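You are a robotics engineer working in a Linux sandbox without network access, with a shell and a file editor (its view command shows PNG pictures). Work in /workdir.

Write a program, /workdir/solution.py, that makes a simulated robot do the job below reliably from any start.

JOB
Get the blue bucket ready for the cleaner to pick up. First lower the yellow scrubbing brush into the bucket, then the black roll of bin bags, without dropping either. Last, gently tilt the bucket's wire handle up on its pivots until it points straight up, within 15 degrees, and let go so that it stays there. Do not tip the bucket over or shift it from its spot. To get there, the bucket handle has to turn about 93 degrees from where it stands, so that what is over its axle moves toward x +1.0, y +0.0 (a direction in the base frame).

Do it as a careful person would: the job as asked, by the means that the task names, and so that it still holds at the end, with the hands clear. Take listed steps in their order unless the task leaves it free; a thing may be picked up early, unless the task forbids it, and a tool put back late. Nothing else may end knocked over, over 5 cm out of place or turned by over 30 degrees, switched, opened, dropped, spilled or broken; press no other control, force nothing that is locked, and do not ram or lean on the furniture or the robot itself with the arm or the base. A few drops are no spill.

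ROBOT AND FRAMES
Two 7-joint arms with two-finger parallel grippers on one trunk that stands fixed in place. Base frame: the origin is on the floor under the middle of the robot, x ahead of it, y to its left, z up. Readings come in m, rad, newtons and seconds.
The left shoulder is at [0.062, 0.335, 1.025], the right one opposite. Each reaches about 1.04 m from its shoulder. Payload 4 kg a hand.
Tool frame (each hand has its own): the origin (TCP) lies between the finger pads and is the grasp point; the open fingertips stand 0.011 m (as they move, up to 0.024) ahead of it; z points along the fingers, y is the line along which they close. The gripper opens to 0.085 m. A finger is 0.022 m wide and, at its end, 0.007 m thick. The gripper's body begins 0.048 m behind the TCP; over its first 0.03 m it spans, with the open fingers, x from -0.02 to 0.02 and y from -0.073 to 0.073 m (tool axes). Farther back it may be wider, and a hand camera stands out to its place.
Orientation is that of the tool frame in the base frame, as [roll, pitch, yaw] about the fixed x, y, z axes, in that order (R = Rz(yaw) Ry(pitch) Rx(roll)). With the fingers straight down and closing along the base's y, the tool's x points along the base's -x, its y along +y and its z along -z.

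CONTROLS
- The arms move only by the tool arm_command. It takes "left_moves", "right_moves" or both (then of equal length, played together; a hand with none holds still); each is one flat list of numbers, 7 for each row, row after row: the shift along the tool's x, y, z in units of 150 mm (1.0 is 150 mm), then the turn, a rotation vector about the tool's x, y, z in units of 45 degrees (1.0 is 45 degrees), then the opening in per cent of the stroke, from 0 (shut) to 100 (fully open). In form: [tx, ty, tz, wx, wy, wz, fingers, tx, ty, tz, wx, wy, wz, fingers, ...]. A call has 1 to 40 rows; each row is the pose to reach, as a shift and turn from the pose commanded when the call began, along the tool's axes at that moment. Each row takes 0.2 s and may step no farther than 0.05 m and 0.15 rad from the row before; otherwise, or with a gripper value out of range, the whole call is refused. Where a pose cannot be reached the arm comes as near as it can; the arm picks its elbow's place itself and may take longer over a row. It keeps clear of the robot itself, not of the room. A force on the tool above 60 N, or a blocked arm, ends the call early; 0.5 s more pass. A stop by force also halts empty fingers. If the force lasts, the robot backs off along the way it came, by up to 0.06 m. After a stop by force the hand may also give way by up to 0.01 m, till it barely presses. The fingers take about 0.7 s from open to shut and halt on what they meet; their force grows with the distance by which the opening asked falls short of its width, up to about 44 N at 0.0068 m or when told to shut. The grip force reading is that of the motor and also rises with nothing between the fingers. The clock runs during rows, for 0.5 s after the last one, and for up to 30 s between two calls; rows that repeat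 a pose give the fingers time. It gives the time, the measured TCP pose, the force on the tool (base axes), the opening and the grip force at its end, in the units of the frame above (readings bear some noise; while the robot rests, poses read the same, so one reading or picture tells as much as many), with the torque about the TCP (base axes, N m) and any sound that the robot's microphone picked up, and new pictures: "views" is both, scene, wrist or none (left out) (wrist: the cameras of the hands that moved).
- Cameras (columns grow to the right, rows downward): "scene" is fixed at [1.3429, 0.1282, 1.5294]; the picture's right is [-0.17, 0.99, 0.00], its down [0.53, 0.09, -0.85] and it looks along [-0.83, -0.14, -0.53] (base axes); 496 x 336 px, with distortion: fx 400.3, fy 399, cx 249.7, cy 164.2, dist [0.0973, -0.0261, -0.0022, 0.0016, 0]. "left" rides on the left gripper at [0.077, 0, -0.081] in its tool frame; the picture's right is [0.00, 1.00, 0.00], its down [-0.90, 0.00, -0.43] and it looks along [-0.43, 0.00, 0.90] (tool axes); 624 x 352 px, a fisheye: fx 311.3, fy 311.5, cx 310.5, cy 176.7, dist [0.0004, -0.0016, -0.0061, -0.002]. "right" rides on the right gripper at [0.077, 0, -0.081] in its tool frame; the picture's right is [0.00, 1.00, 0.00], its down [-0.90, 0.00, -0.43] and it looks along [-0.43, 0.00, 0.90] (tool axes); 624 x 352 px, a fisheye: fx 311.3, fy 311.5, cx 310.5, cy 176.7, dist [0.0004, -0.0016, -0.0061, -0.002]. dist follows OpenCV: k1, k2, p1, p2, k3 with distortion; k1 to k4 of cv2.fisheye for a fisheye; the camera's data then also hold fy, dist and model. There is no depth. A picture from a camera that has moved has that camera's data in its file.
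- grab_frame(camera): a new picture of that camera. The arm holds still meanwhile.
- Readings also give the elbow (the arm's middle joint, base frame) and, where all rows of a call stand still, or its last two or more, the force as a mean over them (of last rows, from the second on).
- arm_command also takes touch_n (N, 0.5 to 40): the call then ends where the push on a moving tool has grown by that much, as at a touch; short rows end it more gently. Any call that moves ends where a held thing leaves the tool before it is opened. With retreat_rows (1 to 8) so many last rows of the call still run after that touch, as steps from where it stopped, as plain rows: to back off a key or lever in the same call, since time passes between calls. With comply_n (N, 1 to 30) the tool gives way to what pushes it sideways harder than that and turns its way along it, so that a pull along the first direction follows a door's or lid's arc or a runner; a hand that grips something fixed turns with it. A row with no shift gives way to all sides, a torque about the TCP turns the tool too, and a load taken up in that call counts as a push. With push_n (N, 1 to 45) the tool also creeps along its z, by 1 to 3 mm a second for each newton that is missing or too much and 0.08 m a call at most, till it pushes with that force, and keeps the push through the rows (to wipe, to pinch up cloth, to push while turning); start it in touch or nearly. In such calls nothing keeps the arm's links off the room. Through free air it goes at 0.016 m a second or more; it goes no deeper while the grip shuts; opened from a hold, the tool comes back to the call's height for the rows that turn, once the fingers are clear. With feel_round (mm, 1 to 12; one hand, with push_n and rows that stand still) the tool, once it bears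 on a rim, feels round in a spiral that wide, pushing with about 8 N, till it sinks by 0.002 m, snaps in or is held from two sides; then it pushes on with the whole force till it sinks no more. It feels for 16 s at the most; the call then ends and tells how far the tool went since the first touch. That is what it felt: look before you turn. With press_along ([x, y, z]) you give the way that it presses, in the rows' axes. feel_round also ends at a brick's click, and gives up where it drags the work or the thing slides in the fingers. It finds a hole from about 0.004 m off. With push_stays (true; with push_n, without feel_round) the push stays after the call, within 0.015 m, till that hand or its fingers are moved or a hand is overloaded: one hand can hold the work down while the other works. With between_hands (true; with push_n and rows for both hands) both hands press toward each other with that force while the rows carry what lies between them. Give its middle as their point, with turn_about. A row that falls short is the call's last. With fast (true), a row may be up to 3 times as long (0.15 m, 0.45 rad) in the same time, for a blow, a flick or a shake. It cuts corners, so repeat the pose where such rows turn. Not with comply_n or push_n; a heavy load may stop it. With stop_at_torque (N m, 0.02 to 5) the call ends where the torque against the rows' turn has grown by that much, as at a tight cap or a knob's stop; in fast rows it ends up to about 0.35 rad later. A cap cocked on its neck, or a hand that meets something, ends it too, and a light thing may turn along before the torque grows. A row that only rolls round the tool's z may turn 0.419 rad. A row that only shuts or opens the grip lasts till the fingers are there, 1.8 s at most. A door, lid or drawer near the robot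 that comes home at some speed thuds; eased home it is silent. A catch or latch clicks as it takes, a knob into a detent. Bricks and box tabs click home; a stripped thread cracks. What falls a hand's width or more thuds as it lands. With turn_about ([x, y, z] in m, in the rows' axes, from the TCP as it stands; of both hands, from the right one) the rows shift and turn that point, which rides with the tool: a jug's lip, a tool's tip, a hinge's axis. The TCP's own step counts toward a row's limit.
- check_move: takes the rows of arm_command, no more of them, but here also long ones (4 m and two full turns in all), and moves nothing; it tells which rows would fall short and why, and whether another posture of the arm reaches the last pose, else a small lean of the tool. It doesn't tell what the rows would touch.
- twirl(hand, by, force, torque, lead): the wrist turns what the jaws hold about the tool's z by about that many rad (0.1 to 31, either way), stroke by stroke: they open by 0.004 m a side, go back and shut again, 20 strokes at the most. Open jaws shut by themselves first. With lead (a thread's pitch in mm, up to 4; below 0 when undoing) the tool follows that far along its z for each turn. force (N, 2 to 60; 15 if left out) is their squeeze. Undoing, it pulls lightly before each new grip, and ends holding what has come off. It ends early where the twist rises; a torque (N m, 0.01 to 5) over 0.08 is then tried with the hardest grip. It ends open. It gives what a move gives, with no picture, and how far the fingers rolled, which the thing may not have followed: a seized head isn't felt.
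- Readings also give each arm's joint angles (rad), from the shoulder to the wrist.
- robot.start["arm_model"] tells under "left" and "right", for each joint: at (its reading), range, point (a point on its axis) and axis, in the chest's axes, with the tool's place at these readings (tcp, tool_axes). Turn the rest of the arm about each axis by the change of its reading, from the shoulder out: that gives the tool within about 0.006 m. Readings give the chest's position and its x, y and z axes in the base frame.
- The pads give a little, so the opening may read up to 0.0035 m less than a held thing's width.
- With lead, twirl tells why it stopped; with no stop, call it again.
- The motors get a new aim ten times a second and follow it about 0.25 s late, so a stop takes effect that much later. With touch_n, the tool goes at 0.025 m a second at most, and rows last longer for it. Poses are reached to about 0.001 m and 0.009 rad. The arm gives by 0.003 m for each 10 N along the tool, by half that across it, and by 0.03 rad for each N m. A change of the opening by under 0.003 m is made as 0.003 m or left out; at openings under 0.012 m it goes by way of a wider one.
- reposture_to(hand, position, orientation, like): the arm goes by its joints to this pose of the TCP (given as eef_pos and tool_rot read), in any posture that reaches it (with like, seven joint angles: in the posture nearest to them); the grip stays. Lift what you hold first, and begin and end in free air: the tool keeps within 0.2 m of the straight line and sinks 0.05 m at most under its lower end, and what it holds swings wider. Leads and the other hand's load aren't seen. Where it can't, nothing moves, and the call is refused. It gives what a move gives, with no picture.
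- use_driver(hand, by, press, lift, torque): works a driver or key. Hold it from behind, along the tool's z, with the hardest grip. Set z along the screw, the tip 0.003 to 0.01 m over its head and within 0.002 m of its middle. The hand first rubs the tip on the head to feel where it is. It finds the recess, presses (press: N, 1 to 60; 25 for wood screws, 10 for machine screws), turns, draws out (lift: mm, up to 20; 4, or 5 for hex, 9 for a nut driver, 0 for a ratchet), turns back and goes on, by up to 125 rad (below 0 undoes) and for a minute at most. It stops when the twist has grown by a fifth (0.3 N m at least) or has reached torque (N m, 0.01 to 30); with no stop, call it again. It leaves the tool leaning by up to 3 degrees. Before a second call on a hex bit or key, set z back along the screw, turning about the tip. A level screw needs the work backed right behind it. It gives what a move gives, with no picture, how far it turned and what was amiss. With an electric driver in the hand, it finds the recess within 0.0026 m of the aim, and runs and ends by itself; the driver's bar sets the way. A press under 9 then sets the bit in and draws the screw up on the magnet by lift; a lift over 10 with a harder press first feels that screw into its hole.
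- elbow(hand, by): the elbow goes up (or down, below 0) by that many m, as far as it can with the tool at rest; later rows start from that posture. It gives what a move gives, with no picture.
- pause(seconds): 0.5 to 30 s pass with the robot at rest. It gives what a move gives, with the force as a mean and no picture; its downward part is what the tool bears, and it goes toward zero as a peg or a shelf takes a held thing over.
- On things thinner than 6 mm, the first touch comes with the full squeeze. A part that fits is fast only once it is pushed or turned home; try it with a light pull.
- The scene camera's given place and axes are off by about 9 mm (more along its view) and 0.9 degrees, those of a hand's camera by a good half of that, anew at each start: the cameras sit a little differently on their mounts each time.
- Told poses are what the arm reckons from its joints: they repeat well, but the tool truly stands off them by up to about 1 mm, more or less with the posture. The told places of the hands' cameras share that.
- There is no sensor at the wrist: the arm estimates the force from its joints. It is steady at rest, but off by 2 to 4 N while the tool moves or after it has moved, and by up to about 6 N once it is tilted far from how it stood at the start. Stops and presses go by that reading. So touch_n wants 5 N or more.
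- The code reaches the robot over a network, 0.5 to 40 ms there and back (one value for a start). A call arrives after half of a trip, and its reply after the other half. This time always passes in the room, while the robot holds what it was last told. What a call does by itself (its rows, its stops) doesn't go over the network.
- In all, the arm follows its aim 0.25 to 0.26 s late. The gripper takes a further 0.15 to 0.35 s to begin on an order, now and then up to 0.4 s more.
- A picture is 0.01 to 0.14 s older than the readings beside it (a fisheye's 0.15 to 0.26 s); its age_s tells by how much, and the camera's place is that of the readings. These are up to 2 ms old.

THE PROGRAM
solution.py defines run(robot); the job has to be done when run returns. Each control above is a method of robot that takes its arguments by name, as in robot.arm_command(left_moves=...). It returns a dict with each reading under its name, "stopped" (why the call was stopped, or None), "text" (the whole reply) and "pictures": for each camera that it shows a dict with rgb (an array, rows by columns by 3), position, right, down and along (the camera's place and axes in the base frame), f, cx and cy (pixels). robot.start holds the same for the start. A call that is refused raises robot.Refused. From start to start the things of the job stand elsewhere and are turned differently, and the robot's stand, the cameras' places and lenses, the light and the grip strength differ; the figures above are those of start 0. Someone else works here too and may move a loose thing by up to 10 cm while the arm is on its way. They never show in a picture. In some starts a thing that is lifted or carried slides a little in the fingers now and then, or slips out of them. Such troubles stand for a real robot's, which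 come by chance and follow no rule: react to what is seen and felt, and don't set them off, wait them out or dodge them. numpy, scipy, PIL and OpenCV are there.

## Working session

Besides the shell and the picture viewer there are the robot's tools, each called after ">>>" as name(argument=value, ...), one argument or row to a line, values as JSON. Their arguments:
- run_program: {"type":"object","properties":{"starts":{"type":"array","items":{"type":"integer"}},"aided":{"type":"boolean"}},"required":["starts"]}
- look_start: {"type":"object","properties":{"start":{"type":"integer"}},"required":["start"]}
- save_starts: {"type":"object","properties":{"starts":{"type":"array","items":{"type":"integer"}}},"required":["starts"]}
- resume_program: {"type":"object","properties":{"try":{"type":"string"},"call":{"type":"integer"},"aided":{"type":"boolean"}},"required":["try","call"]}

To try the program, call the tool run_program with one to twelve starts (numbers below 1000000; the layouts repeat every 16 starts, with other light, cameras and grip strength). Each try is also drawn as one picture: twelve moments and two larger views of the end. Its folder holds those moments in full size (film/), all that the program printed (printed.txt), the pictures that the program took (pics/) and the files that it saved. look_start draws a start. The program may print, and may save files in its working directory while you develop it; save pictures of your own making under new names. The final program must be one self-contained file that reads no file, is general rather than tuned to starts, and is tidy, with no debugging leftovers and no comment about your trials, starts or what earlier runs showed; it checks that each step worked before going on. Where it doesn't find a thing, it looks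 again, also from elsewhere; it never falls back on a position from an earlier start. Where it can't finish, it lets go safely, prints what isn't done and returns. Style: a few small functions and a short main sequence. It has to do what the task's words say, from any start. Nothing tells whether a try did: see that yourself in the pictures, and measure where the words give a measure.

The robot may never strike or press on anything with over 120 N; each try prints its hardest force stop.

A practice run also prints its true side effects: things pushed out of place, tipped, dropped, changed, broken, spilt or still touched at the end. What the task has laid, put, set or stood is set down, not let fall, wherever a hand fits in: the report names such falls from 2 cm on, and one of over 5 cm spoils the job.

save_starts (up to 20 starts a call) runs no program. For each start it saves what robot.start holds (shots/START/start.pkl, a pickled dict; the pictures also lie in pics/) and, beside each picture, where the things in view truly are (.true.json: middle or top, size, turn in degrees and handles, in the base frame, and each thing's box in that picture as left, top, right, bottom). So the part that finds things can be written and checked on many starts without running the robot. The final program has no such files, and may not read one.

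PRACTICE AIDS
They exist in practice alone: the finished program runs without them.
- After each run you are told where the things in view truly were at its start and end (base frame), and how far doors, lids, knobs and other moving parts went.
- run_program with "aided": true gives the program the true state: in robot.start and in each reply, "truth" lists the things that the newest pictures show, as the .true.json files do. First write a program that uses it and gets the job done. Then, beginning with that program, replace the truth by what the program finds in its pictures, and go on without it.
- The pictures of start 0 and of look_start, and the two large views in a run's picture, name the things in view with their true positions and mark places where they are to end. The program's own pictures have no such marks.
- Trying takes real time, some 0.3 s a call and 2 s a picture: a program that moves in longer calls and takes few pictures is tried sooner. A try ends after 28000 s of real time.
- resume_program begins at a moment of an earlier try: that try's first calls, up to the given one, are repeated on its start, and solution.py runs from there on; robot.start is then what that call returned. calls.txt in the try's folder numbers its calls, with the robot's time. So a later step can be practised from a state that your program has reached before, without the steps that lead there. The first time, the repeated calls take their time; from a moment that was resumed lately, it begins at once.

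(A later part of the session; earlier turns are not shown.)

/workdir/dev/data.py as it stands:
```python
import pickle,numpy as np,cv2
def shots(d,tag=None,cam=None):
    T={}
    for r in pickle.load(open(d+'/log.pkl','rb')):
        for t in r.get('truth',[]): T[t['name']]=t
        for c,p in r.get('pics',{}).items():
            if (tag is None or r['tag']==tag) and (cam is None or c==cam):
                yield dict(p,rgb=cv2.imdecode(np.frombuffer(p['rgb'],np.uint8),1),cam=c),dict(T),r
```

```bash
cd /workdir/dev; sed -n 420,1000p main.py
```

```text
        axis = heading(self.facing(pivot) - np.pi / 2)
        for angle in sorted(np.arange(-30, 60), key=abs):
            swung = frame(pivot, turn(angle * DEG * axis)) @ shifted(pose, -pivot)
            if self.reaches(swung):
                return swung
        return pose

    def swing_twist(self, pose):
        """Splits an attitude so that blending never turns the wrist through its stop."""
        normal = np.cross(-UP, pose[:3, 2])
        swing = normal / np.sinc(np.arccos(np.clip(-pose[2, 2], -1, 1)) / np.pi)
        ahead = self.facing(pose[:3, 3])
        return np.append(swing, ahead + wrap(bearing(turn(-swing) @ pose[:3, 0]) - ahead))

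    def route(self, poses, about):
        """Reachable poses that carry a point of the tool straight from each pose to the next."""
        route = []
        for a, b in zip(poses, poses[1:]):
            start, end = (np.append(apply(p, about), self.swing_twist(p)) for p in (a, b))
            count = 1 + int(np.linalg.norm((end - start) * [1, 1, 1, 0.2, 0.2, 0.2, 0.2]) / 0.02)
            for state in np.linspace(start, end, count + 1)[1:]:
                axes = turn(state[3:6]) @ tool_axes(state[6])
                route.append(self.leaned(frame(state[:3] - axes @ about, axes), about))
        return route

    def go(self, *poses, about=np.zeros(3), step=0.035, **options):
        """Moves through the poses, easing in and out, at most `step` a row. False if it was stopped."""
        route = [self.pose] + self.route([self.pose, *poses], about)
        turns = [Rotation.from_matrix(a[:3, :3].T @ b[:3, :3]).as_rotvec() for a, b in zip(route, route[1:])]
        shifts = np.diff([pose[:3, 3] for pose in route], axis=0)
        cost = np.hypot(np.linalg.norm(shifts, axis=1) / step, np.linalg.norm(turns, axis=1) / min(0.12, 5 * step))
        marks = np.append(0, np.cumsum(cost + 1e-6))
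        count = int(marks[-1]) + 3
        paces = np.minimum(np.minimum(np.arange(count), np.arange(count)[::-1]) + 1, 3)
        rows = []
        for place in np.interp(np.cumsum(paces) / paces.sum() * marks[-1], marks, np.arange(len(marks))):
            i = min(int(place), len(turns) - 1)
            part = place - i
            rows.append(frame(route[i][:3, 3] + part * shifts[i], route[i][:3, :3] @ turn(part * turns[i])))
        self.parked = False
        return all(self.play(rows[i:i + 40], **options) for i in range(0, len(rows), 40))

    def play(self, poses, **options):
        back, moves = np.linalg.inv(self.pose), []
        for pose in poses:
            change = back @ pose
            moves += [*change[:3, 3] / 0.15, *Rotation.from_matrix(change[:3, :3]).as_rotvec() / (np.pi / 4),
                      100 * self.aperture / STROKE]
        self.reply = self.robot.arm_command(**{self.side + "_moves": [float(m) for m in moves]}, **options)
        return not self.reply["stopped"] and np.linalg.norm(self.pose[:3, 3] - poses[-1][:3, 3]) < 0.01

    def set_fingers(self, aperture):
        self.aperture = min(aperture, STROKE)
        self.play([self.pose] * 5)

    def travel(self, pose, height):
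        """Goes to a pose by way of that height."""
        return self.go(raised(self.pose, height), raised(pose, height), pose)

    def park(self):
        """Takes the hand out of the way, and brings the elbow back to the top."""
        if self.parked:
            return
        yaw = -RESTING_JOINTS[0] * self.outward
        rest = frame(self.shoulder + 0.505 * heading(yaw) + 0.15 * UP, tool_axes(yaw, 0.3))
        self.travel(rest, rest[2, 3])
        try:
            self.reply = self.robot.reposture_to(
                hand=self.side, position=rest[:3, 3].tolist(), like=RESTING_JOINTS,
                orientation=Rotation.from_matrix(rest[:3, :3]).as_euler("xyz").tolist())
        except self.robot.Refused:
            print(f"The {self.side} arm keeps its posture.")
        self.parked = True

    def look(self):
        self.reply = self.robot.pause(seconds=0.5)
        return Picture(self.robot.grab_frame(camera=self.side)["pictures"][self.side], self)

    def look_at(self, point, distance, twist=0.0, lean=0.45):
        """A picture from above with the point in its middle."""
        about, ahead = CAMERA_AT + distance * CAMERA_ALONG, self.facing(point)
        axes = turn(lean * heading(ahead - np.pi / 2)) @ tool_axes(ahead + twist)
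        pose = self.leaned(frame(point - axes @ about, axes), about)
        self.travel(pose, min(pose[2, 3], self.shoulder[2] + 0.1))
        return self.look()


def take_turn(arms, arm):
    """Moves the other arm out of the way."""
    for other in arms:
        if other is not arm:
            other.park()
    return arm


def arm_for(arms, point):
    return take_turn(arms, min(arms, key=lambda arm: np.linalg.norm(point - arm.shoulder)))


# ---------------------------------------------------------------- finding

def find(arms, thing, levels):
    """Looks from above where the thing was last or the fixed camera shows it, then all along the counter."""
    scene = Picture(arms[0].robot.grab_frame(camera="scene")["pictures"]["scene"])
    quality, hint = thing.locate(scene, levels)
    spots = [pose[:3, 3] for pose in (hint if quality > 0.5 else None, thing.pose) if pose is not None]
    spots += [np.array([x, y, np.median(levels)]) for x in (0.7, 0.6) for y in (-0.3, 0.3, 0.0, -0.55, 0.55)]
    for count, spot in enumerate(spots):
        arm = arm_for(arms, spot)
        aside = thing.view_aside * arm.outward
        aim = arm.shoulder + turn(aside * UP) @ (spot - arm.shoulder) + BUCKET_TOP * UP
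        quality, pose = thing.locate(arm.look_at(aim, 0.3, twist=-2 * aside), levels)
        if quality > 0.65 and np.linalg.norm((pose[:3, 3] - spot)[:2]) < 0.2:
            thing.pose = pose
            return
        if quality > 0.5 and count < 12:
            spots.insert(count + 1, pose[:3, 3] + 0.03 * heading(2.4 * count))
    raise Unfinished(f"the {thing.name} was not found")


def fit_rim(bucket, pictures, mount_doubt=np.zeros(6)):
    """Fits the bucket's place, height and the direction of its spout. Returns whether the pictures agree."""
    doubt = np.array([0.03, 0.03, 0.03 if mount_doubt.any() else 0, 0, 0, 0.1])
    pose = refine(bucket, bucket.pose, pictures, doubt, mount_doubt)
    pose = max((pose @ nudge([0, 0, 0, 0, 0, a]) for a in np.arange(0, 360, 10) * DEG),
               key=lambda turned: match(bucket, turned, pictures, within=1))
    bucket.pose = refine(bucket, pose, pictures, doubt, mount_doubt, widest=8)
    return match(bucket, bucket.pose, pictures) > 0.8


def survey(arm, bucket):
    """Views the rim from several sides, which gives the bucket's pose and the hand camera's true mount."""
    views = [(0.36, -1.3, 0.45), (0.3, 0, 0.9), (0.25, 0, 0.45), (0.31, 1.3, 0.45)]
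    pictures = [arm.look_at(bucket.rim, distance, twist * arm.outward, lean) for distance, twist, lean in views]
    return fit_rim(bucket, pictures, CAMERA_MOUNT_DOUBT)


def find_bucket(arms, bucket):
    for _ in range(3):
        find(arms, bucket, np.arange(0.5, 1.0, 0.02))
        if all(survey(take_turn(arms, arm), bucket) for arm in arms):
            return
    raise Unfinished("the bucket's rim was not seen clearly")


def track(thing, picture):
    """Updates the pose of a standing thing. Returns how far it has moved; infinity if it is lost from sight."""
    levels = [thing.foot[2]]
    quality, pose = thing.fit(picture, [thing.pose], levels)
    if quality < 0.75:
        quality, pose = thing.fit(picture, [thing.pose, *thing.guesses(picture, levels)], levels)
    if quality < 0.55:
        return np.inf
    before, thing.pose = thing.pose, pose
    return np.linalg.norm(apply(pose, thing.points) - apply(before, thing.points), axis=1).max()


# ---------------------------------------------------------------- brush and roll

def choose_grasp(arm, thing, bucket):
    outline = hand_outline(thing.aperture)

    def worth(option):
        cost, pose = option
        gap = bucket.clearance(apply(pose, outline) + np.multiply.outer([0, 0.04, 0.08], UP)[:, None]).min()
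        return 30 * min(gap, 0.03) - cost - 10 * (gap < 0.003)

    options = [(cost, pose) for cost, pose in thing.grasps(arm) if arm.reaches(shifted(pose, 0.02 * UP))]
    if not options or worth(max(options, key=worth)) < -5:
        raise Unfinished(f"the hand cannot get at the {thing.name}")
    return max(options, key=worth)[1]


def pick_up(arm, thing, bucket):
    """Closes in on the thing, following it if it moves, and grips it. False if it is lost from sight or missed."""
    arm.set_fingers(thing.aperture)
    height = bucket.headroom
    for _ in range(8):
        grasp = choose_grasp(arm, thing, bucket)
        hover = shifted(grasp, 0.035 * UP) @ frame(-0.04 * UP)
        arm.travel(hover, height)
        moved = track(thing, arm.look())
        if moved < 0.008:
            grasp = choose_grasp(arm, thing, bucket)
            if arm.go(grasp @ frame(-0.04 * UP), grasp, step=0.01, touch_n=8) and track(thing, arm.look()) < 0.008:
                arm.set_fingers(0)
                if arm.holds(thing):
                    return True
                arm.set_fingers(thing.aperture)
            arm.go(arm.pose @ frame(-0.04 * UP), hover, step=0.015)
        if np.isinf(moved):
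            break
        height = hover[2, 3] + 0.03
    return False


def choose_berth(arm, thing, held, bucket, lane):
    """The tool's pose that sets the thing on the bucket's floor with room for it and for the hand."""
    offset, yaw = thing.berth(lane)
    outline = np.vstack([hand_outline(thing.width + 0.018), apply(held, thing.points)])
    spots = disc(0.07, 0.004)
    grasp, options = np.linalg.inv(held), []
    for twist in np.arange(-60, 61, 15) * DEG:
        level = frame(bucket.foot + BUCKET_FLOOR * UP, turn((yaw + twist - bearing(grasp[:3, 0])) * UP)) @ grasp
        points = apply(level, outline) + spots[:, None]
        gaps = np.min([bucket.clearance(points, inside=True)] + [t.clearance(points) for t in bucket.contents], axis=0)
        for spot, gap in zip(spots, gaps):
            pose = shifted(level, spot)
            worth = min(gap, 0.012) - 0.15 * np.linalg.norm(spot - offset) - 0.004 * abs(twist)
            options.append((worth - 0.02 * (not arm.reaches(pose)), pose))
    return max(options, key=lambda option: option[0])[1]


def set_down(arm, thing, goal, about):
    """Lowers the held thing until it stands on something, and lets go. False if that happens far from the goal."""
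    arm.go(shifted(goal, -0.008 * UP), about=about, step=0.003, touch_n=6)
    if arm.pose[2, 3] > goal[2, 3] + 0.03:
        return False
    arm.set_fingers(thing.width + 0.018)
    return True


def lower_in(arms, arm, thing, bucket):
    """Carries the gripped thing into the bucket, or else back to its place. Ends with the hand open and high."""
    pick, lane = arm.pose, (arms[0].facing(bucket.foot) + np.pi / 2 + arms[1].facing(bucket.foot)) / 2
    held = np.linalg.inv(pick) @ thing.pose
    held[1, 3] -= apply(held, apply(np.linalg.inv(thing.pose), choose_grasp(arm, thing, bucket)[:3, 3]))[1]
    about, lift = held[:3, 3], (BUCKET_TOP + 0.05) * UP
    carried = arm.go(shifted(pick, lift), about=about, step=0.025)
    for _ in range(4):
        if not (carried and arm.holds(thing)):
            break
        goal = choose_berth(arm, thing, held, bucket, lane)
        above = shifted(goal, lift + 0.7 * (bucket.foot - apply(goal, about)) * (1, 1, 0))
        if not arm.go(above, about=about, step=0.025) or 0.006 < track(bucket, arm.look()) < np.inf:
            continue
        placed = (arm.go(shifted(goal, 0.11 * UP), shifted(goal, 0.04 * UP), about=about, step=0.025)
                  and set_down(arm, thing, goal, about))
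        if placed:
            thing.pose = arm.pose @ held
        arm.go(shifted(arm.pose, 0.07 * UP), above, about=about, step=0.025)
        if placed:
            return
    if arm.holds(thing):
        arm.go(shifted(pick, lift), shifted(pick, 0.04 * UP), about=about, step=0.025)
        set_down(arm, thing, pick, about)
    arm.set_fingers(thing.aperture)
    arm.go(raised(arm.pose, bucket.headroom))


def lies_in(arm, thing, bucket):
    """Whether a look into the bucket shows the thing there."""
    picture = arm.look_at(bucket.rim, 0.27)
    mouth = picture.project(bucket.rim + disc(0.115, 0.003))
    yellow, blue = picture.read("yellow", mouth), picture.read("blue", mouth)
    shown = yellow > 0.35 if thing.colour == "yellow" else (yellow < 0.1) & (np.abs(blue) < 0.3 * np.nanmedian(blue))
    quality, pose = thing.locate(picture, [bucket.foot[2] + BUCKET_FLOOR])
    if quality > 0.8:
        thing.pose = pose
    return shown.mean() > 0.015


def put_in(arms, thing, bucket):
    for _ in range(4):
        find(arms, thing, [bucket.foot[2]])
        arm = arm_for(arms, thing.foot)
        if pick_up(arm, thing, bucket):
            lower_in(arms, arm, thing, bucket)
            arm.aperture = STROKE
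            if lies_in(arm, thing, bucket):
                bucket.contents.append(thing)
                return
    raise Unfinished(f"the {thing.name} did not get into the bucket")


# ---------------------------------------------------------------- handle

def handle_angle(pictures, bucket):
    """How far the handle leans from upright toward the side opposite the spout; None if its grip is not seen."""
    grip = Grip()

    def pose(angle):
        return bucket.pose @ nudge([0, 0, PIVOT_HEIGHT, 0, -angle, 0])

    quality, angle = max((match(grip, pose(a), pictures, within=3), a) for a in np.arange(-100, 101) * DEG)
    return angle if quality > 0.4 else None


def nudging_pose(bucket, angle, pitch, skew, flip, push, gap, depth):
    """The open fingers reach `depth` past the grip at that angle; the one that pushes is `gap` away from it."""
    out = -bucket.pose[:3, 0]
    grip = bucket.foot + PIVOT_HEIGHT * UP + HANDLE_RADIUS * (np.sin(angle) * out + np.cos(angle) * UP)
    inward, across = -np.cos(pitch) * out - np.sin(pitch) * UP, -np.sin(pitch) * out + np.cos(pitch) * UP
    axes = np.transpose([np.cross(flip * across, inward), flip * across, inward]) @ turn([0, skew, 0])
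    return frame(grip + push * across * (0.03 - GRIP_RADIUS - gap) + depth * inward - fingertip(0.06) * axes[:, 2], axes)


def plan_sweep(arm, bucket, angle):
    """Poses that bring a finger behind the grip, sweep it up to the vertical and draw back."""
    options, push = [], np.sign(angle)
    for flip, low, high, top in itertools.product((1, -1), np.arange(-20, 21, 5) * DEG,
                                                  np.arange(-50, 51, 10) * DEG, np.array([65, 55, 45]) * DEG):
        def pose(at, gap=0.0, back=0.0):
            pitch, skew = (np.interp(at, [0, 93 * DEG], ends) for ends in ([top, 35 * DEG], [high, low]))
            depth = np.interp(at, [50 * DEG, 70 * DEG], [0.018, 0.008]) - back
            return nudging_pose(bucket, at, pitch, skew, flip, push, gap, depth)

        poses = [pose(angle, 0.006, 0.08), pose(angle, 0.006), *map(pose, np.linspace(angle, 0, 16)),
                 pose(0, 0.012), pose(0, 0.012, 0.05)]
        if all(map(arm.reaches, poses[:-1])):
            twist = max(abs(arm.swing_twist(p)[3] - arm.facing(p[:3, 3])) for p in (poses[0], poses[-1]))
            options.append((3 * abs(low) + 0.5 * abs(high) - top + 0.5 * twist, poses))
    if not options:
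        raise Unfinished("the handle is out of reach")
    return min(options, key=lambda option: option[0])[1]


def raise_handle(arms, bucket):
    arm = arm_for(arms, bucket.foot - 0.3 * bucket.pose[:3, 0])
    if not fit_rim(bucket, [arm.look_at(bucket.rim, 0.27)]):
        find_bucket(arms, bucket)
        take_turn(arms, arm)
    angle, over = 93 * DEG, bucket.foot[2] + PIVOT_HEIGHT + HANDLE_RADIUS + 0.06
    for _ in range(3):
        ready, behind, *sweep, free, back = plan_sweep(arm, bucket, angle)
        arm.aperture = 0.06
        arm.travel(ready, over)
        seen = handle_angle([arm.look()], bucket)
        if seen is None:
            raise Unfinished("the handle's grip was not found")
        if abs(seen - angle) < 4 * DEG:
            if arm.go(behind, step=0.01, touch_n=8) and arm.go(*sweep, step=0.005, touch_n=8):
                arm.go(free, back, step=0.01)
            arm.go(arm.pose @ frame(-0.05 * UP), step=0.01)
            arm.robot.pause(seconds=2)
            seen = handle_angle([arm.look()], bucket)
            if seen is not None and abs(seen) < 7 * DEG:
                return
        angle = angle if seen is None else seen
    raise Unfinished("the handle does not stand upright")


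# ---------------------------------------------------------------- the job

def run(robot):
    arms, bucket = [Arm(robot, "left"), Arm(robot, "right")], Bucket()
    steps = [("find the bucket", lambda: find_bucket(arms, bucket)),
             ("put the brush in", lambda: put_in(arms, Brush(), bucket)),
             ("put the roll in", lambda: put_in(arms, Roll(), bucket)),
             ("stand the handle up", lambda: raise_handle(arms, bucket))]
    try:
        for arm in arms:
            arm.park()
        while steps:
            steps[0][1]()
            steps.pop(0)
        print("Done: brush and roll are in the bucket, and its handle stands upright.")
    except (Unfinished, robot.Refused) as trouble:
        print(f"Not done: {', '.join(name for name, _ in steps)} ({trouble}).")
    for arm in arms:
        arm.park()
```

```bash
cd /workdir; ls runs | tail -30; for s in 1 8 15; do echo == $s; grep "locate\|picture\|NOT-OK\|parked\|track\|survey\|lies\|handle  *-\?[0-9]" runs/010_start$s/log.txt | cut -c1-200; done
```

```text
006_start4
006_start6
006_start7
006_start8
007_start17
007_start18
007_start19
007_start21
007_start22
007_start23
007_start24
007_start25
007_start27
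007_start28
007_start29
007_start30
008_start0
008_start2
009_start10
009_start11
009_start13
009_start3
009_start4
009_start5
010_start1
010_start12
010_start13
010_start15
010_start3
010_start8
== 1
   parked left 10.0 [0.493 0.599 1.175] [-0.55  0.26  0.02  1.19 -0.01  1.39  0.01] 
   parked right 20.0 [ 0.493 -0.599  1.175] [-0.54  0.25  0.03  1.2  -0.01  1.39  0.02] 
   picture 0 scene find:bucke
   locate bucket 1.0 [ 0.669 -0.086  0.693] yaw 0 err [ -0.7 -35.9 -26.8] true yaw -90.0 tilt 0 cpu 0.5
   picture 1 right find:bucke
   locate bucket 0.99 [ 0.672 -0.058  0.727] yaw 0 err [ 2.1 -8.5  7.2] true yaw -90.0 tilt 0 cpu 0.4
   parked right 31.4 [ 0.493 -0.599  1.175] [-0.53  0.26  0.05  1.19 -0.02  1.4   0.03] 
l survey t 38.1 n 30 p [ 0.558 -0.075  1.221] err [0 0 1] op 0.0852 F [0.4, 0.7, 1.1] q [0.5, 0.6, -0.6, 0.6, 0.5, 1.5, 1.0]   
   picture 2 left survey
l survey t 42.4 n 14 p [0.575 0.003 1.15 ] err [ 0 -1 -1] op 0.0852 F [-0.1, 1.7, 1.4] q [0.2, 0.2, -0.4, 1.7, 0.2, 0.4, -0.2]   
   picture 3 left survey
l survey t 45.4 n 7 p [ 0.642 -0.039  1.135] err [0 1 0] op 0.0852 F [-0.8, -0.1, 1.0] q [0.4, 0.6, -0.3, 0.8, 0.2, 1.3, -0.1]   
   picture 4 left survey
l survey t 49.7 n 14 p [0.641 0.027 1.177] err [0 0 0] op 0.0852 F [-1.8, 0.8, 0.9] q [0.4, 0.5, -0.1, 0.8, 0.0, 1.3, -1.2]   
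   picture 5 left survey
   survey True [ 0.67 -0.05  0.72] yaw 1 err [ 0.1 -0.1 -0.2] true yaw -90.0 tilt 0 [-6.964  2.97  -3.008  0.15   3.386 -2.416]
   parked left 56.7 [0.493 0.599 1.175] [-0.54  0.26  0.03  1.19 -0.01  1.4   0.01] 
r survey t 62.9 n 28 p [ 0.56  -0.019  1.21 ] err [ 1  0 -3] op 0.0852 F [-1.4, -0.8, 0.0] q [0.3, 0.4, -0.6, 1.0, 0.4, 1.4, 1.0]   
   picture 6 right survey
r survey t 67.6 n 14 p [ 0.564 -0.1    1.143] err [-1 -1  0] op 0.0852 F [-0.1, 0.3, -0.6] q [0.1, 0.1, -0.4, 1.9, 0.0, 0.3, -0.0]   
   picture 7 right survey
r survey t 70.7 n 7 p [ 0.638 -0.064  1.127] err [0 1 0] op 0.0852 F [0.0, -1.5, -0.1] q [0.2, 0.5, -0.3, 1.1, 0.2, 1.1, -0.1]   
   picture 8 right survey
r survey t 75.0 n 14 p [ 0.628 -0.13   1.169] err [1 0 0] op 0.0852 F [-0.9, -1.0, -0.7] q [0.3, 0.4, -0.1, 1.1, -0.0, 1.2, -1.2]   
   picture 9 right survey
   survey True [ 0.67  -0.05   0.722] yaw 0 err [0.2 0.1 2.2] true yaw -90.0 tilt 0 [-7.302 -0.508  4.814  2.423 -3.458  2.038]
   picture 10 scene find:brush
   locate brush 0.97 [0.604 0.402 0.722] yaw -2 err [ 0.5 -6.8  2.2] true yaw -3.0 tilt 0 cpu 0.3
   parked right 81.5 [ 0.493 -0.599  1.175] [-0.53  0.25  0.04  1.2  -0.02  1.39  0.02] 
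   picture 11 left find:brush
   locate brush 1.0 [0.605 0.408 0.722] yaw -2 err [ 1.5 -1.1  2.2] true yaw -3.0 tilt 0 cpu 0.3
   picture 12 left pick_up:brush
   track brush moved 0.0715 q 1.0 [0.589 0.347 0.722] yaw 4 err [-0.5  2.1  2.2] true yaw 4.0 tilt 0
   picture 13 left pick_up:brush
   track brush moved 0.0008 q 0.91 [0.59  0.347 0.722] yaw 4 err [0.  1.6 2.2] true yaw 4.0 tilt 0
   picture 14 left pick_up:brush
   track brush moved 0.0012 q 0.96 [0.589 0.347 0.722] yaw 4 err [-1.1  2.   2.2] true yaw 4.0 tilt 0
   picture 15 left lower_in:brush
   track bucket moved 0.0008 q 0.91 [ 0.67  -0.049  0.722] yaw 0 err [-0.5  0.6  2.2] true yaw -90.0 tilt 0
l set_down:brush t 118.2 n 18 p [ 0.653 -0.057  0.809] err [ 0 -1  8] op 0.0256 F [0.6, 0.8, 0.3] q [0.4, 1.0, -0.3, 1.2, 0.2, 0.7, 0.2] stopped in row 18 (left hand): the force on the tool changed by
l lies_in:brush t 125.1 n 5 p [ 0.64  -0.029  1.151] err [0 1 0] op 0.0848 F [-0.4, 0.9, 0.4] q [0.5, 0.6, -0.2, 0.8, 0.2, 1.3, -0.1]   
   picture 16 left lies_in:brush
   locate brush 1.0 [ 0.658 -0.061  0.726] yaw -49 err [ 0.7 -0.5  2.2] true yaw -49.0 tilt 0 cpu 0.2
   lies_in True
   picture 17 scene find:roll 
   locate roll of bin bags 0.44 [ 0.7   -0.455  0.722] yaw 0 err [10.3 39.8  2.2] true yaw 46.0 tilt 0 cpu 0.2
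   parked left 133.1 [0.493 0.599 1.175] [-0.53  0.26  0.04  1.19 -0.02  1.4   0.02] 
   picture 18 right find:roll 
   locate roll of bin bags 0.29 [ 0.846 -0.592  0.722] yaw 0 err [155.6 -96.7   2.2] true yaw 46.0 tilt 0 cpu 0.1
   parked right 140.8 [ 0.493 -0.599  1.175] [-0.52  0.26  0.06  1.19 -0.02  1.4   0.02] 
   picture 19 left find:roll 
   locate roll of bin bags 0.14 [0.86  0.88  0.722] yaw 0 err [ 170.  1375.3    2.2] true yaw 46.0 tilt 0 cpu 0.1
   picture 20 left find:roll 
   locate roll of bin bags 0 [0.    0.    0.722] yaw 0 err [-690.   495.     2.2] true yaw 46.0 tilt 0 cpu 0.1
   parked left 153.8 [0.493 0.598 1.175] [-0.52  0.26  0.06  1.19 -0.02  1.4   0.02] 
   picture 21 right find:roll 
   locate roll of bin bags 0.86 [ 0.691 -0.497  0.722] yaw 0 err [ 1.5 -2.4  2.2] true yaw 46.0 tilt 0 cpu 0.1
   picture 22 right pick_up:roll 
   track roll of bin bags moved 0.0028 q 1.0 [ 0.691 -0.495  0.722] yaw 0 err [0.9 0.3 2.2] true yaw 46.0 tilt 0
   picture 23 right pick_up:roll 
   track roll of bin bags moved 0.0002 q 0.9 [ 0.691 -0.495  0.722] yaw 0 err [1.  0.5 2.2] true yaw 46.0 tilt 0
   picture 24 right lower_in:roll 
   track bucket moved 0.0014 q 0.9 [ 0.671 -0.049  0.722] yaw 0 err [0.8 1.2 2.2] true yaw -90.0 tilt 0
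r set_down:roll  t 188.1 n 18 p [ 0.713 -0.011  0.887] err [1 0 8] op 0.0516 F [-0.5, 0.4, -2.0] q [0.4, 0.8, -0.2, 1.3, 0.2, 0.5, -0.1] stopped in row 18 (right hand): the force on the tool changed b
r lies_in:roll  t 195.0 n 5 p [ 0.639 -0.064  1.15 ] err [0 0 0] op 0.0848 F [-1.1, -0.7, 0.4] q [0.3, 0.5, -0.2, 1.0, 0.1, 1.2, -0.1]   
   picture 25 right lies_in:roll 
   locate roll of bin bags 0.51 [ 0.373 -0.032  0.726] yaw 0 err [-339.4  -20.     2.2] true yaw 88.0 tilt 0 cpu 0.1
   lies_in True
   picture 26 right raise_handle
   picture 27 right raise_handle
   handle 93.0 true 93.0
   picture 28 right raise_handle
   handle 0.0 true -0.7
   parked right 235.3 [ 0.493 -0.599  1.175] [-0.56  0.26  0.    1.19 -0.    1.4   0.01] 
== 8
   parked left 10.2 [0.493 0.599 1.175] [-0.55  0.26  0.02  1.19 -0.01  1.39  0.02] 
   parked right 20.3 [ 0.493 -0.599  1.175] [-0.55  0.26  0.    1.19  0.    1.4   0.01] 
   picture 0 scene find:bucke
   locate bucket 1.0 [ 0.653 -0.008  0.709] yaw 0 err [-16.6  -7.6 -11.4] true yaw -90.0 tilt 0 cpu 0.4
   picture 1 right find:bucke
   locate bucket 1.0 [ 0.673 -0.006  0.723] yaw 0 err [ 3.3 -6.1  2.5] true yaw -90.0 tilt 0 cpu 0.2
   parked right 32.6 [ 0.493 -0.599  1.175] [-0.57  0.26 -0.02  1.19  0.    1.4   0.01] 
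l survey t 38.9 n 29 p [ 0.562 -0.029  1.214] err [ 2  0 -2] op 0.0852 F [1.3, 0.6, -0.1] q [0.4, 0.5, -0.6, 0.8, 0.4, 1.5, 1.0]   
   picture 2 left survey
l survey t 43.3 n 14 p [0.574 0.051 1.146] err [1 0 0] op 0.0852 F [1.7, -1.5, 0.7] q [0.1, 0.1, -0.4, 1.8, 0.1, 0.3, -0.1]   
   picture 3 left survey
l survey t 46.3 n 7 p [0.643 0.011 1.129] err [ 0  0 -1] op 0.0852 F [1.1, -0.5, 0.8] q [0.3, 0.6, -0.3, 0.9, 0.2, 1.2, -0.1]   
   picture 4 left survey
l survey t 50.7 n 14 p [0.637 0.076 1.172] err [0 0 0] op 0.0852 F [1.5, -0.5, 0.2] q [0.3, 0.5, -0.1, 1.0, -0.0, 1.3, -1.2]   
   picture 5 left survey
   survey True [ 0.67  -0.001  0.719] yaw 0 err [-0.4 -0.7 -0.7] true yaw -90.0 tilt 0 [-6.339 -0.664 13.032 -2.378 -0.32   1.781]
   parked left 57.4 [0.493 0.599 1.175] [-0.55  0.26  0.02  1.19 -0.01  1.4   0.02] 
r survey t 63.7 n 29 p [0.558 0.023 1.212] err [1 0 0] op 0.0852 F [-0.4, -1.7, 0.2] q [0.4, 0.5, -0.6, 0.9, 0.4, 1.4, 1.0]   
   picture 6 right survey
r survey t 68.1 n 14 p [ 0.57  -0.057  1.143] err [ 1 -1  0] op 0.0852 F [1.7, 0.7, 1.9] q [0.1, 0.1, -0.4, 1.8, 0.1, 0.3, -0.1]   
   picture 7 right survey
r survey t 71.0 n 7 p [ 0.638 -0.017  1.127] err [-1  0  0] op 0.0852 F [-0.4, -2.3, 0.7] q [0.3, 0.5, -0.4, 1.0, 0.2, 1.2, -0.1]   
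   picture 8 right survey
r survey t 75.4 n 14 p [ 0.632 -0.084  1.17 ] err [0 0 1] op 0.0852 F [0.5, 1.5, 0.2] q [0.3, 0.4, -0.1, 1.0, 0.0, 1.3, -1.2]   
   picture 9 right survey
   survey True [ 0.67  -0.001  0.722] yaw 0 err [ 0.5 -1.2  1.9] true yaw -90.0 tilt 0 [-2.602 -1.634  0.216 -5.309 -8.373  4.145]
   picture 10 scene find:brush
   locate brush 1.0 [0.61  0.447 0.722] yaw 68 err [-12.5   5.    1.9] true yaw 69.0 tilt 0 cpu 0.3
   parked right 82.2 [ 0.493 -0.599  1.175] [-0.56  0.26  0.    1.19 -0.01  1.4   0.01] 
   picture 11 left find:brush
   locate brush 1.0 [0.623 0.441 0.722] yaw 69 err [-0.  -1.2  1.9] true yaw 69.0 tilt 0 cpu 0.4
   picture 12 left pick_up:brush
   track brush moved 0.0016 q 0.9 [0.622 0.441 0.722] yaw 69 err [-1.2 -0.7  1.9] true yaw 69.0 tilt 0
   picture 13 left pick_up:brush
   track brush moved 0.0016 q 0.96 [0.621 0.44  0.722] yaw 69 err [-2.  -1.7  1.9] true yaw 69.0 tilt 0
   picture 14 left lower_in:brush
   track bucket moved 0.0018 q 0.95 [ 0.669 -0.     0.722] yaw 0 err [-1.1 -0.3  1.9] true yaw -90.0 tilt 0
l set_down:brush t 118.3 n 18 p [ 0.655 -0.013  0.809] err [1 0 8] op 0.0264 F [0.0, 0.1, 1.6] q [0.2, 1.0, -0.5, 1.2, 0.2, 0.8, 0.3] stopped in row 18 (left hand): the force on the tool changed by as
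l lies_in:brush t 125.4 n 6 p [0.638 0.017 1.15 ] err [0 0 0] op 0.0852 F [0.6, -0.5, 0.2] q [0.3, 0.5, -0.3, 0.9, 0.2, 1.3, -0.1]   
   picture 15 left lies_in:brush
   locate brush 1.0 [ 0.657 -0.019  0.726] yaw -49 err [ 0.3 -0.7  1.9] true yaw -48.0 tilt 0 cpu 0.2
   lies_in True
   picture 16 scene find:roll 
   locate roll of bin bags 0.69 [ 0.516 -0.687  0.722] yaw 0 err [ -42.7 -251.7    1.9] true yaw -150.0 tilt 0 cpu 0.2
   parked left 132.7 [0.494 0.599 1.175] [-0.53  0.26  0.04  1.19 -0.02  1.39  0.02] 
   picture 17 right find:roll 
   locate roll of bin bags 0.77 [ 0.557 -0.442  0.722] yaw 0 err [-1.9 -6.7  1.9] true yaw -150.0 tilt 0 cpu 0.1
   picture 18 right find:roll 
   locate roll of bin bags 0 [0.    0.    0.722] yaw 0 err [-559.   435.     1.9] true yaw -150.0 tilt 0 cpu 0.1
   picture 19 right find:roll 
   locate roll of bin bags 0 [0.    0.    0.722] yaw 0 err [-559.   435.     1.9] true yaw -150.0 tilt 0 cpu 0.1
   parked right 146.8 [ 0.493 -0.599  1.175] [-0.53  0.26  0.04  1.19 -0.01  1.4   0.02] 
   picture 20 left find:roll 
   locate roll of bin bags 0 [0.    0.    0.722] yaw 0 err [-559.   435.     1.9] true yaw -150.0 tilt 0 cpu 0.1
   picture 21 left find:roll 
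   locate roll of bin bags 0 [0.    0.    0.722] yaw 0 err [-559.   435.     1.9] true yaw -150.0 tilt 0 cpu 0.1
   parked left 160.2 [0.493 0.599 1.175] [-0.52  0.26  0.05  1.19 -0.02  1.4   0.02] 
   picture 22 right find:roll 
   locate roll of bin bags 0.88 [ 0.56  -0.441  0.722] yaw 0 err [ 0.5 -5.9  1.9] true yaw -150.0 tilt 0 cpu 0.1
   picture 23 right pick_up:roll 
   track roll of bin bags moved 0.0049 q 1.0 [ 0.559 -0.436  0.722] yaw 0 err [ 0.1 -1.   1.9] true yaw -150.0 tilt 0
   picture 24 right pick_up:roll 
   track roll of bin bags moved 0.0007 q 0.84 [ 0.559 -0.435  0.722] yaw 0 err [-0.1 -0.4  1.9] true yaw -150.0 tilt 0
   picture 25 right lower_in:roll 
   track bucket moved 0.002 q 0.88 [ 0.671 -0.     0.722] yaw 0 err [ 1.  -0.5  1.9] true yaw -90.0 tilt 0
r set_down:roll  t 194.4 n 18 p [0.712 0.042 0.886] err [1 0 8] op 0.0516 F [0.6, -0.5, 0.5] q [0.4, 0.9, -0.3, 1.2, 0.4, 0.6, -0.2] stopped in row 17 (right hand): the force on the tool changed by as
r lies_in:roll  t 201.6 n 5 p [ 0.64  -0.018  1.15 ] err [ 0 -1  1] op 0.0847 F [1.4, 1.8, 1.4] q [0.3, 0.5, -0.4, 0.9, 0.2, 1.2, -0.1]   
   picture 26 right lies_in:roll 
   locate roll of bin bags 0.29 [0.452 0.001 0.726] yaw 0 err [-258.6  -40.7    1.9] true yaw -108.0 tilt 0 cpu 0.1
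   lies_in True
   picture 27 right raise_handle
   picture 28 right raise_handle
   handle 93.0 true 93.0
   picture 29 right raise_handle
   handle 0.0 true -0.4
   parked right 242.7 [ 0.493 -0.598  1.175] [-0.57  0.26 -0.02  1.19  0.    1.4   0.01] 
== 15
   parked left 9.9 [0.493 0.599 1.175] [-0.54  0.25  0.02  1.19 -0.01  1.39  0.02] 
   parked right 19.9 [ 0.493 -0.599  1.175] [-0.55  0.26  0.03  1.19 -0.02  1.4   0.02] 
   picture 0 scene find:bucke
   locate bucket 1.0 [ 0.775 -0.003  0.734] yaw 0 err [ 5.  -3.2 14.2] true yaw -90.0 tilt 0 cpu 0.3
   picture 1 right find:bucke
   locate bucket 1.0 [0.767 0.006 0.725] yaw 0 err [-3.   6.5  5.4] true yaw -90.0 tilt 0 cpu 0.5
   parked right 32.4 [ 0.493 -0.599  1.175] [-0.53  0.25  0.05  1.2  -0.02  1.39  0.02] 
l survey t 38.8 n 29 p [ 0.649 -0.022  1.216] err [ 0 -1  1] op 0.0852 F [-1.7, -4.2, -1.8] q [0.5, 0.7, -0.5, 0.5, 0.4, 1.6, 1.1]   
   picture 2 left survey
l survey t 43.1 n 14 p [0.662 0.056 1.149] err [0 0 0] op 0.0852 F [-2.9, -2.9, 0.5] q [0.2, 0.3, -0.3, 1.6, 0.2, 0.4, -0.2]   
   picture 3 left survey
l survey t 46.2 n 7 p [0.733 0.022 1.132] err [0 0 0] op 0.0852 F [-1.9, -4.0, -1.3] q [0.4, 0.8, -0.2, 0.5, 0.2, 1.4, -0.0]   
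   picture 4 left survey
l survey t 50.6 n 14 p [0.725 0.087 1.175] err [0 0 0] op 0.0852 F [0.4, -4.0, -1.7] q [0.3, 0.7, -0.0, 0.5, -0.0, 1.5, -1.2]   
   picture 5 left survey
   survey True [0.769 0.    0.72 ] yaw 1 err [-1.1  0.1 -0.2] true yaw -90.0 tilt 0 [-0.508  4.246 -0.079 -2.98   9.374  0.957]
   parked left 57.1 [0.492 0.599 1.175] [-0.55  0.26  0.02  1.19 -0.01  1.4   0.02] 
r survey t 63.7 n 29 p [0.649 0.028 1.211] err [-2  1  1] op 0.0852 F [-1.1, 0.8, 1.8] q [0.5, 0.7, -0.5, 0.5, 0.4, 1.5, 1.1]   
   picture 6 right survey
r survey t 68.0 n 14 p [ 0.664 -0.05   1.143] err [ 0 -1  1] op 0.0852 F [-2.1, 1.4, -0.7] q [0.2, 0.3, -0.2, 1.6, 0.2, 0.4, -0.2]   
   picture 7 right survey
r survey t 71.0 n 7 p [ 0.735 -0.015  1.127] err [ 0  1 -1] op 0.0852 F [-0.4, 1.1, 1.0] q [0.4, 0.8, -0.2, 0.5, 0.2, 1.4, -0.0]   
   picture 8 right survey
r survey t 75.4 n 14 p [ 0.727 -0.08   1.169] err [ 0  0 -1] op 0.0852 F [0.4, 0.6, 1.3] q [0.3, 0.8, -0.1, 0.4, 0.0, 1.5, -1.2]   
   picture 9 right survey
   survey True [0.769 0.    0.72 ] yaw -0 err [-1.   0.1 -0.2] true yaw -90.0 tilt 0 [ 2.707  0.01   4.363 -2.585 11.54   2.237]
   picture 10 scene find:brush
   locate brush 0.28 [0.743 0.466 0.72 ] yaw -76 err [ 1.9 13.8 -0.2] true yaw -28.0 tilt 0 cpu 0.4
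   picture 11 right find:brush
   locate brush 0.6 [0.705 0.531 0.72 ] yaw 74 err [-36.4  78.9  -0.2] true yaw -28.0 tilt 0 cpu 0.2
   parked right 85.8 [ 0.493 -0.599  1.175] [-0.53  0.25  0.04  1.2  -0.01  1.39  0.02] 
   picture 12 left find:brush
   locate brush 1.0 [0.741 0.452 0.72 ] yaw -27 err [ 0.5  0.1 -0.2] true yaw -28.0 tilt 0 cpu 0.5
   picture 13 left pick_up:brush
   track brush moved 0.0007 q 0.9 [0.741 0.452 0.72 ] yaw -28 err [ 0.4  0.3 -0.2] true yaw -28.0 tilt 0
   picture 14 left pick_up:brush
   track brush moved 0.0797 q 0.91 [0.811 0.414 0.72 ] yaw -28 err [ 2.1 -0.1 -0.2] true yaw -28.0 tilt 0
   picture 15 left pick_up:brush
   track brush moved 0.0018 q 0.92 [0.809 0.414 0.72 ] yaw -28 err [ 0.4  0.3 -0.2] true yaw -28.0 tilt 0
   picture 16 left pick_up:brush
   track brush moved 0.0009 q 0.95 [0.809 0.415 0.72 ] yaw -28 err [-0.4  0.8 -0.2] true yaw -28.0 tilt 0
   picture 17 left lower_in:brush
   track bucket moved 0.0007 q 1.0 [0.768 0.    0.72 ] yaw -0 err [-1.7  0.  -0.2] true yaw -90.0 tilt 0
l set_down:brush t 130.4 n 18 p [ 0.753 -0.012  0.806] err [1 0 8] op 0.0256 F [0.2, -0.6, 1.3] q [0.3, 1.2, -0.2, 0.8, 0.1, 0.9, 0.3] stopped in row 18 (left hand): the force on the tool changed by a
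l lies_in:brush t 137.5 n 6 p [0.731 0.018 1.147] err [0 0 1] op 0.0852 F [-2.0, -1.3, 0.4] q [0.4, 0.8, -0.1, 0.4, 0.1, 1.4, -0.0]   
   picture 18 left lies_in:brush
   locate brush 1.0 [ 0.755 -0.015  0.724] yaw -45 err [-0.9  0.2 -0.2] true yaw -45.0 tilt 0 cpu 0.3
   lies_in True
   picture 19 scene find:roll 
   locate roll of bin bags 0.35 [0.827 0.635 0.72 ] yaw 0 err [ 184.1 1062.2   -0.2] true yaw 158.0 tilt 0 cpu 0.2
   parked left 145.3 [0.492 0.599 1.175] [-0.54  0.26  0.02  1.19 -0.01  1.4   0.01] 
   picture 20 right find:roll 
   locate roll of bin bags 0 [0.   0.   0.72] yaw 0 err [-643.   427.    -0.2] true yaw 158.0 tilt 0 cpu 0.1
   parked right 153.0 [ 0.493 -0.599  1.175] [-0.52  0.25  0.05  1.2  -0.02  1.39  0.03] 
   picture 21 left find:roll 
   locate roll of bin bags 0.24 [0.926 0.781 0.72 ] yaw 0 err [ 282.6 1208.4   -0.2] true yaw 158.0 tilt 0 cpu 0.1
   parked left 160.7 [0.493 0.599 1.175] [-0.52  0.26  0.04  1.19 -0.01  1.4   0.02] 
   picture 22 right find:roll 
   locate roll of bin bags 0.7 [ 0.644 -0.426  0.72 ] yaw 0 err [ 0.8  0.9 -0.2] true yaw 158.0 tilt 0 cpu 0.1
   picture 23 right find:roll 
   locate roll of bin bags 0.85 [ 0.642 -0.427  0.72 ] yaw 0 err [-1.4  0.2 -0.2] true yaw 158.0 tilt 0 cpu 0.1
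   picture 24 right pick_up:roll 
   track roll of bin bags moved 0.0006 q 0.99 [ 0.641 -0.426  0.72 ] yaw 0 err [-1.7  0.7 -0.2] true yaw 158.0 tilt 0
   picture 25 right pick_up:roll 
   track roll of bin bags moved 0.0002 q 0.93 [ 0.641 -0.426  0.72 ] yaw 0 err [-1.9  0.9 -0.2] true yaw 158.0 tilt 0
   picture 26 right lower_in:roll 
   track bucket moved 0.0021 q 0.98 [0.77  0.001 0.72 ] yaw -0 err [ 0.3  0.7 -0.2] true yaw -90.0 tilt 0
r set_down:roll  t 202.8 n 19 p [0.811 0.042 0.884] err [0 0 8] op 0.0516 F [-0.8, 0.7, 0.4] q [0.4, 1.1, -0.2, 0.7, 0.2, 0.9, 0.0] stopped in row 19 (right hand): the force on the tool changed by as 
r lies_in:roll  t 210.7 n 5 p [ 0.734 -0.017  1.147] err [1 0 1] op 0.0848 F [-1.3, -0.7, 0.8] q [0.4, 0.8, -0.2, 0.4, 0.2, 1.4, -0.0]   
   picture 27 right lies_in:roll 
   locate roll of bin bags 0.35 [ 0.475 -0.024  0.724] yaw 0 err [-337.4  -65.6   -0.2] true yaw -162.0 tilt 0 cpu 0.1
   lies_in True
   parked right 217.8 [ 0.493 -0.599  1.175] [-0.53  0.26  0.04  1.19 -0.02  1.4   0.02] 
   picture 28 left raise_handle
   picture 29 left raise_handle
   handle 92.0 true 93.0
   picture 30 left raise_handle
   handle 0.0 true 0.0
   parked left 261.6 [0.493 0.599 1.175] [-0.55  0.25  0.01  1.2  -0.    1.39  0.01] 
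```

```bash
cd /workdir/dev; cat show.py; cat off.py; python3 show.py ../runs/010_start8 16,17,18,19,22 3 1 2>&1 | tail -3
```

```text
from off import *
import sys
d=sys.argv[1]; idx=[int(a) for a in sys.argv[2].split(',')]; cols=int(sys.argv[3]) if len(sys.argv)>3 else 3; z=float(sys.argv[4]) if len(sys.argv)>4 else 1
Ps=pics('/workdir/runs/'+d)
montage([draw(Ps[i],None,None) for i in idx],'../pics/z.png',cols,z)
exec(open('/workdir/dev/main.py').read())
import pickle,glob,time
from data import shots
from cam import montage,plot
np.set_printoptions(precision=3,suppress=True,linewidth=200)
RUNS=sorted(glob.glob('/workdir/runs/006_*'))+['/workdir/runs/005_start%d'%k for k in (1,2,3,5,9)]
class FA:
    def __init__(s,r,side,mount):
        s.mount=mount; s.opening=r[side+'_opening']; s.pose=frame(r[side+'_eef_pos'],Rotation.from_euler('xyz',r[side+'_tool_rot']).as_matrix())
def pics(d,tag=None,cam=None,mount=None):
    out=[]
    for p,t,r in shots(d,tag,cam):
        c=p['cam']
        P=Picture(p,FA(r,c,mount if mount is not None else r['mount'].copy()) if c!='scene' else None); P.rgb=p['rgb']; P.truth=t; P.reply=r; P.cam=c; out.append(P)
    return out
def tpose(T,name):
    t=T[name]; return frame([*t['centre'][:2],t['foot_top_z'][0]],turn(t['yaw']*DEG*UP))
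def tbucket(T):
    h=T['bucket handle']; p=np.array(h['pivot']); return frame([*p[:2],0.72],turn((bearing(h['axis'])+np.pi/2)*UP))
def draw(P,thing,pose,z=1,span=6):
    im=P.rgb.copy(); hid=P.hidden; e=hid^ndimage.binary_erosion(hid,border_value=1); im[e]=(255,0,255)
    im=cv2.resize(im,None,fx=z,fy=z,interpolation=cv2.INTER_CUBIC)
    if pose is None: return im
    pts,n,o=P.edges(thing,pose,span)
    for u,oo in zip(P.project(pts),o): cv2.circle(im,tuple(np.int32((u+0.5)*z)),1,(0,255,0) if abs(oo)<=2 else (255,0,0) if oo==oo else (0,0,255),-1)
    return im
BUCKET,BRUSH,ROLL,GRIP=Bucket(),Brush(),Roll(),Grip()
BN,RN='scrubbing brush','banded roll of bin bags'
```

```bash
cd /workdir/dev; python3 show.py 010_start8 16,17,18,19,22,23 3 1 2>&1 | tail -3; cat data.py
```

```text
import pickle,numpy as np,cv2
def shots(d,tag=None,cam=None):
    T={}
    for r in pickle.load(open(d+'/log.pkl','rb')):
        for t in r.get('truth',[]): T[t['name']]=t
        for c,p in r.get('pics',{}).items():
            if (tag is None or r['tag']==tag) and (cam is None or c==cam):
                yield dict(p,rgb=cv2.imdecode(np.frombuffer(p['rgb'],np.uint8),1),cam=c),dict(T),r
```

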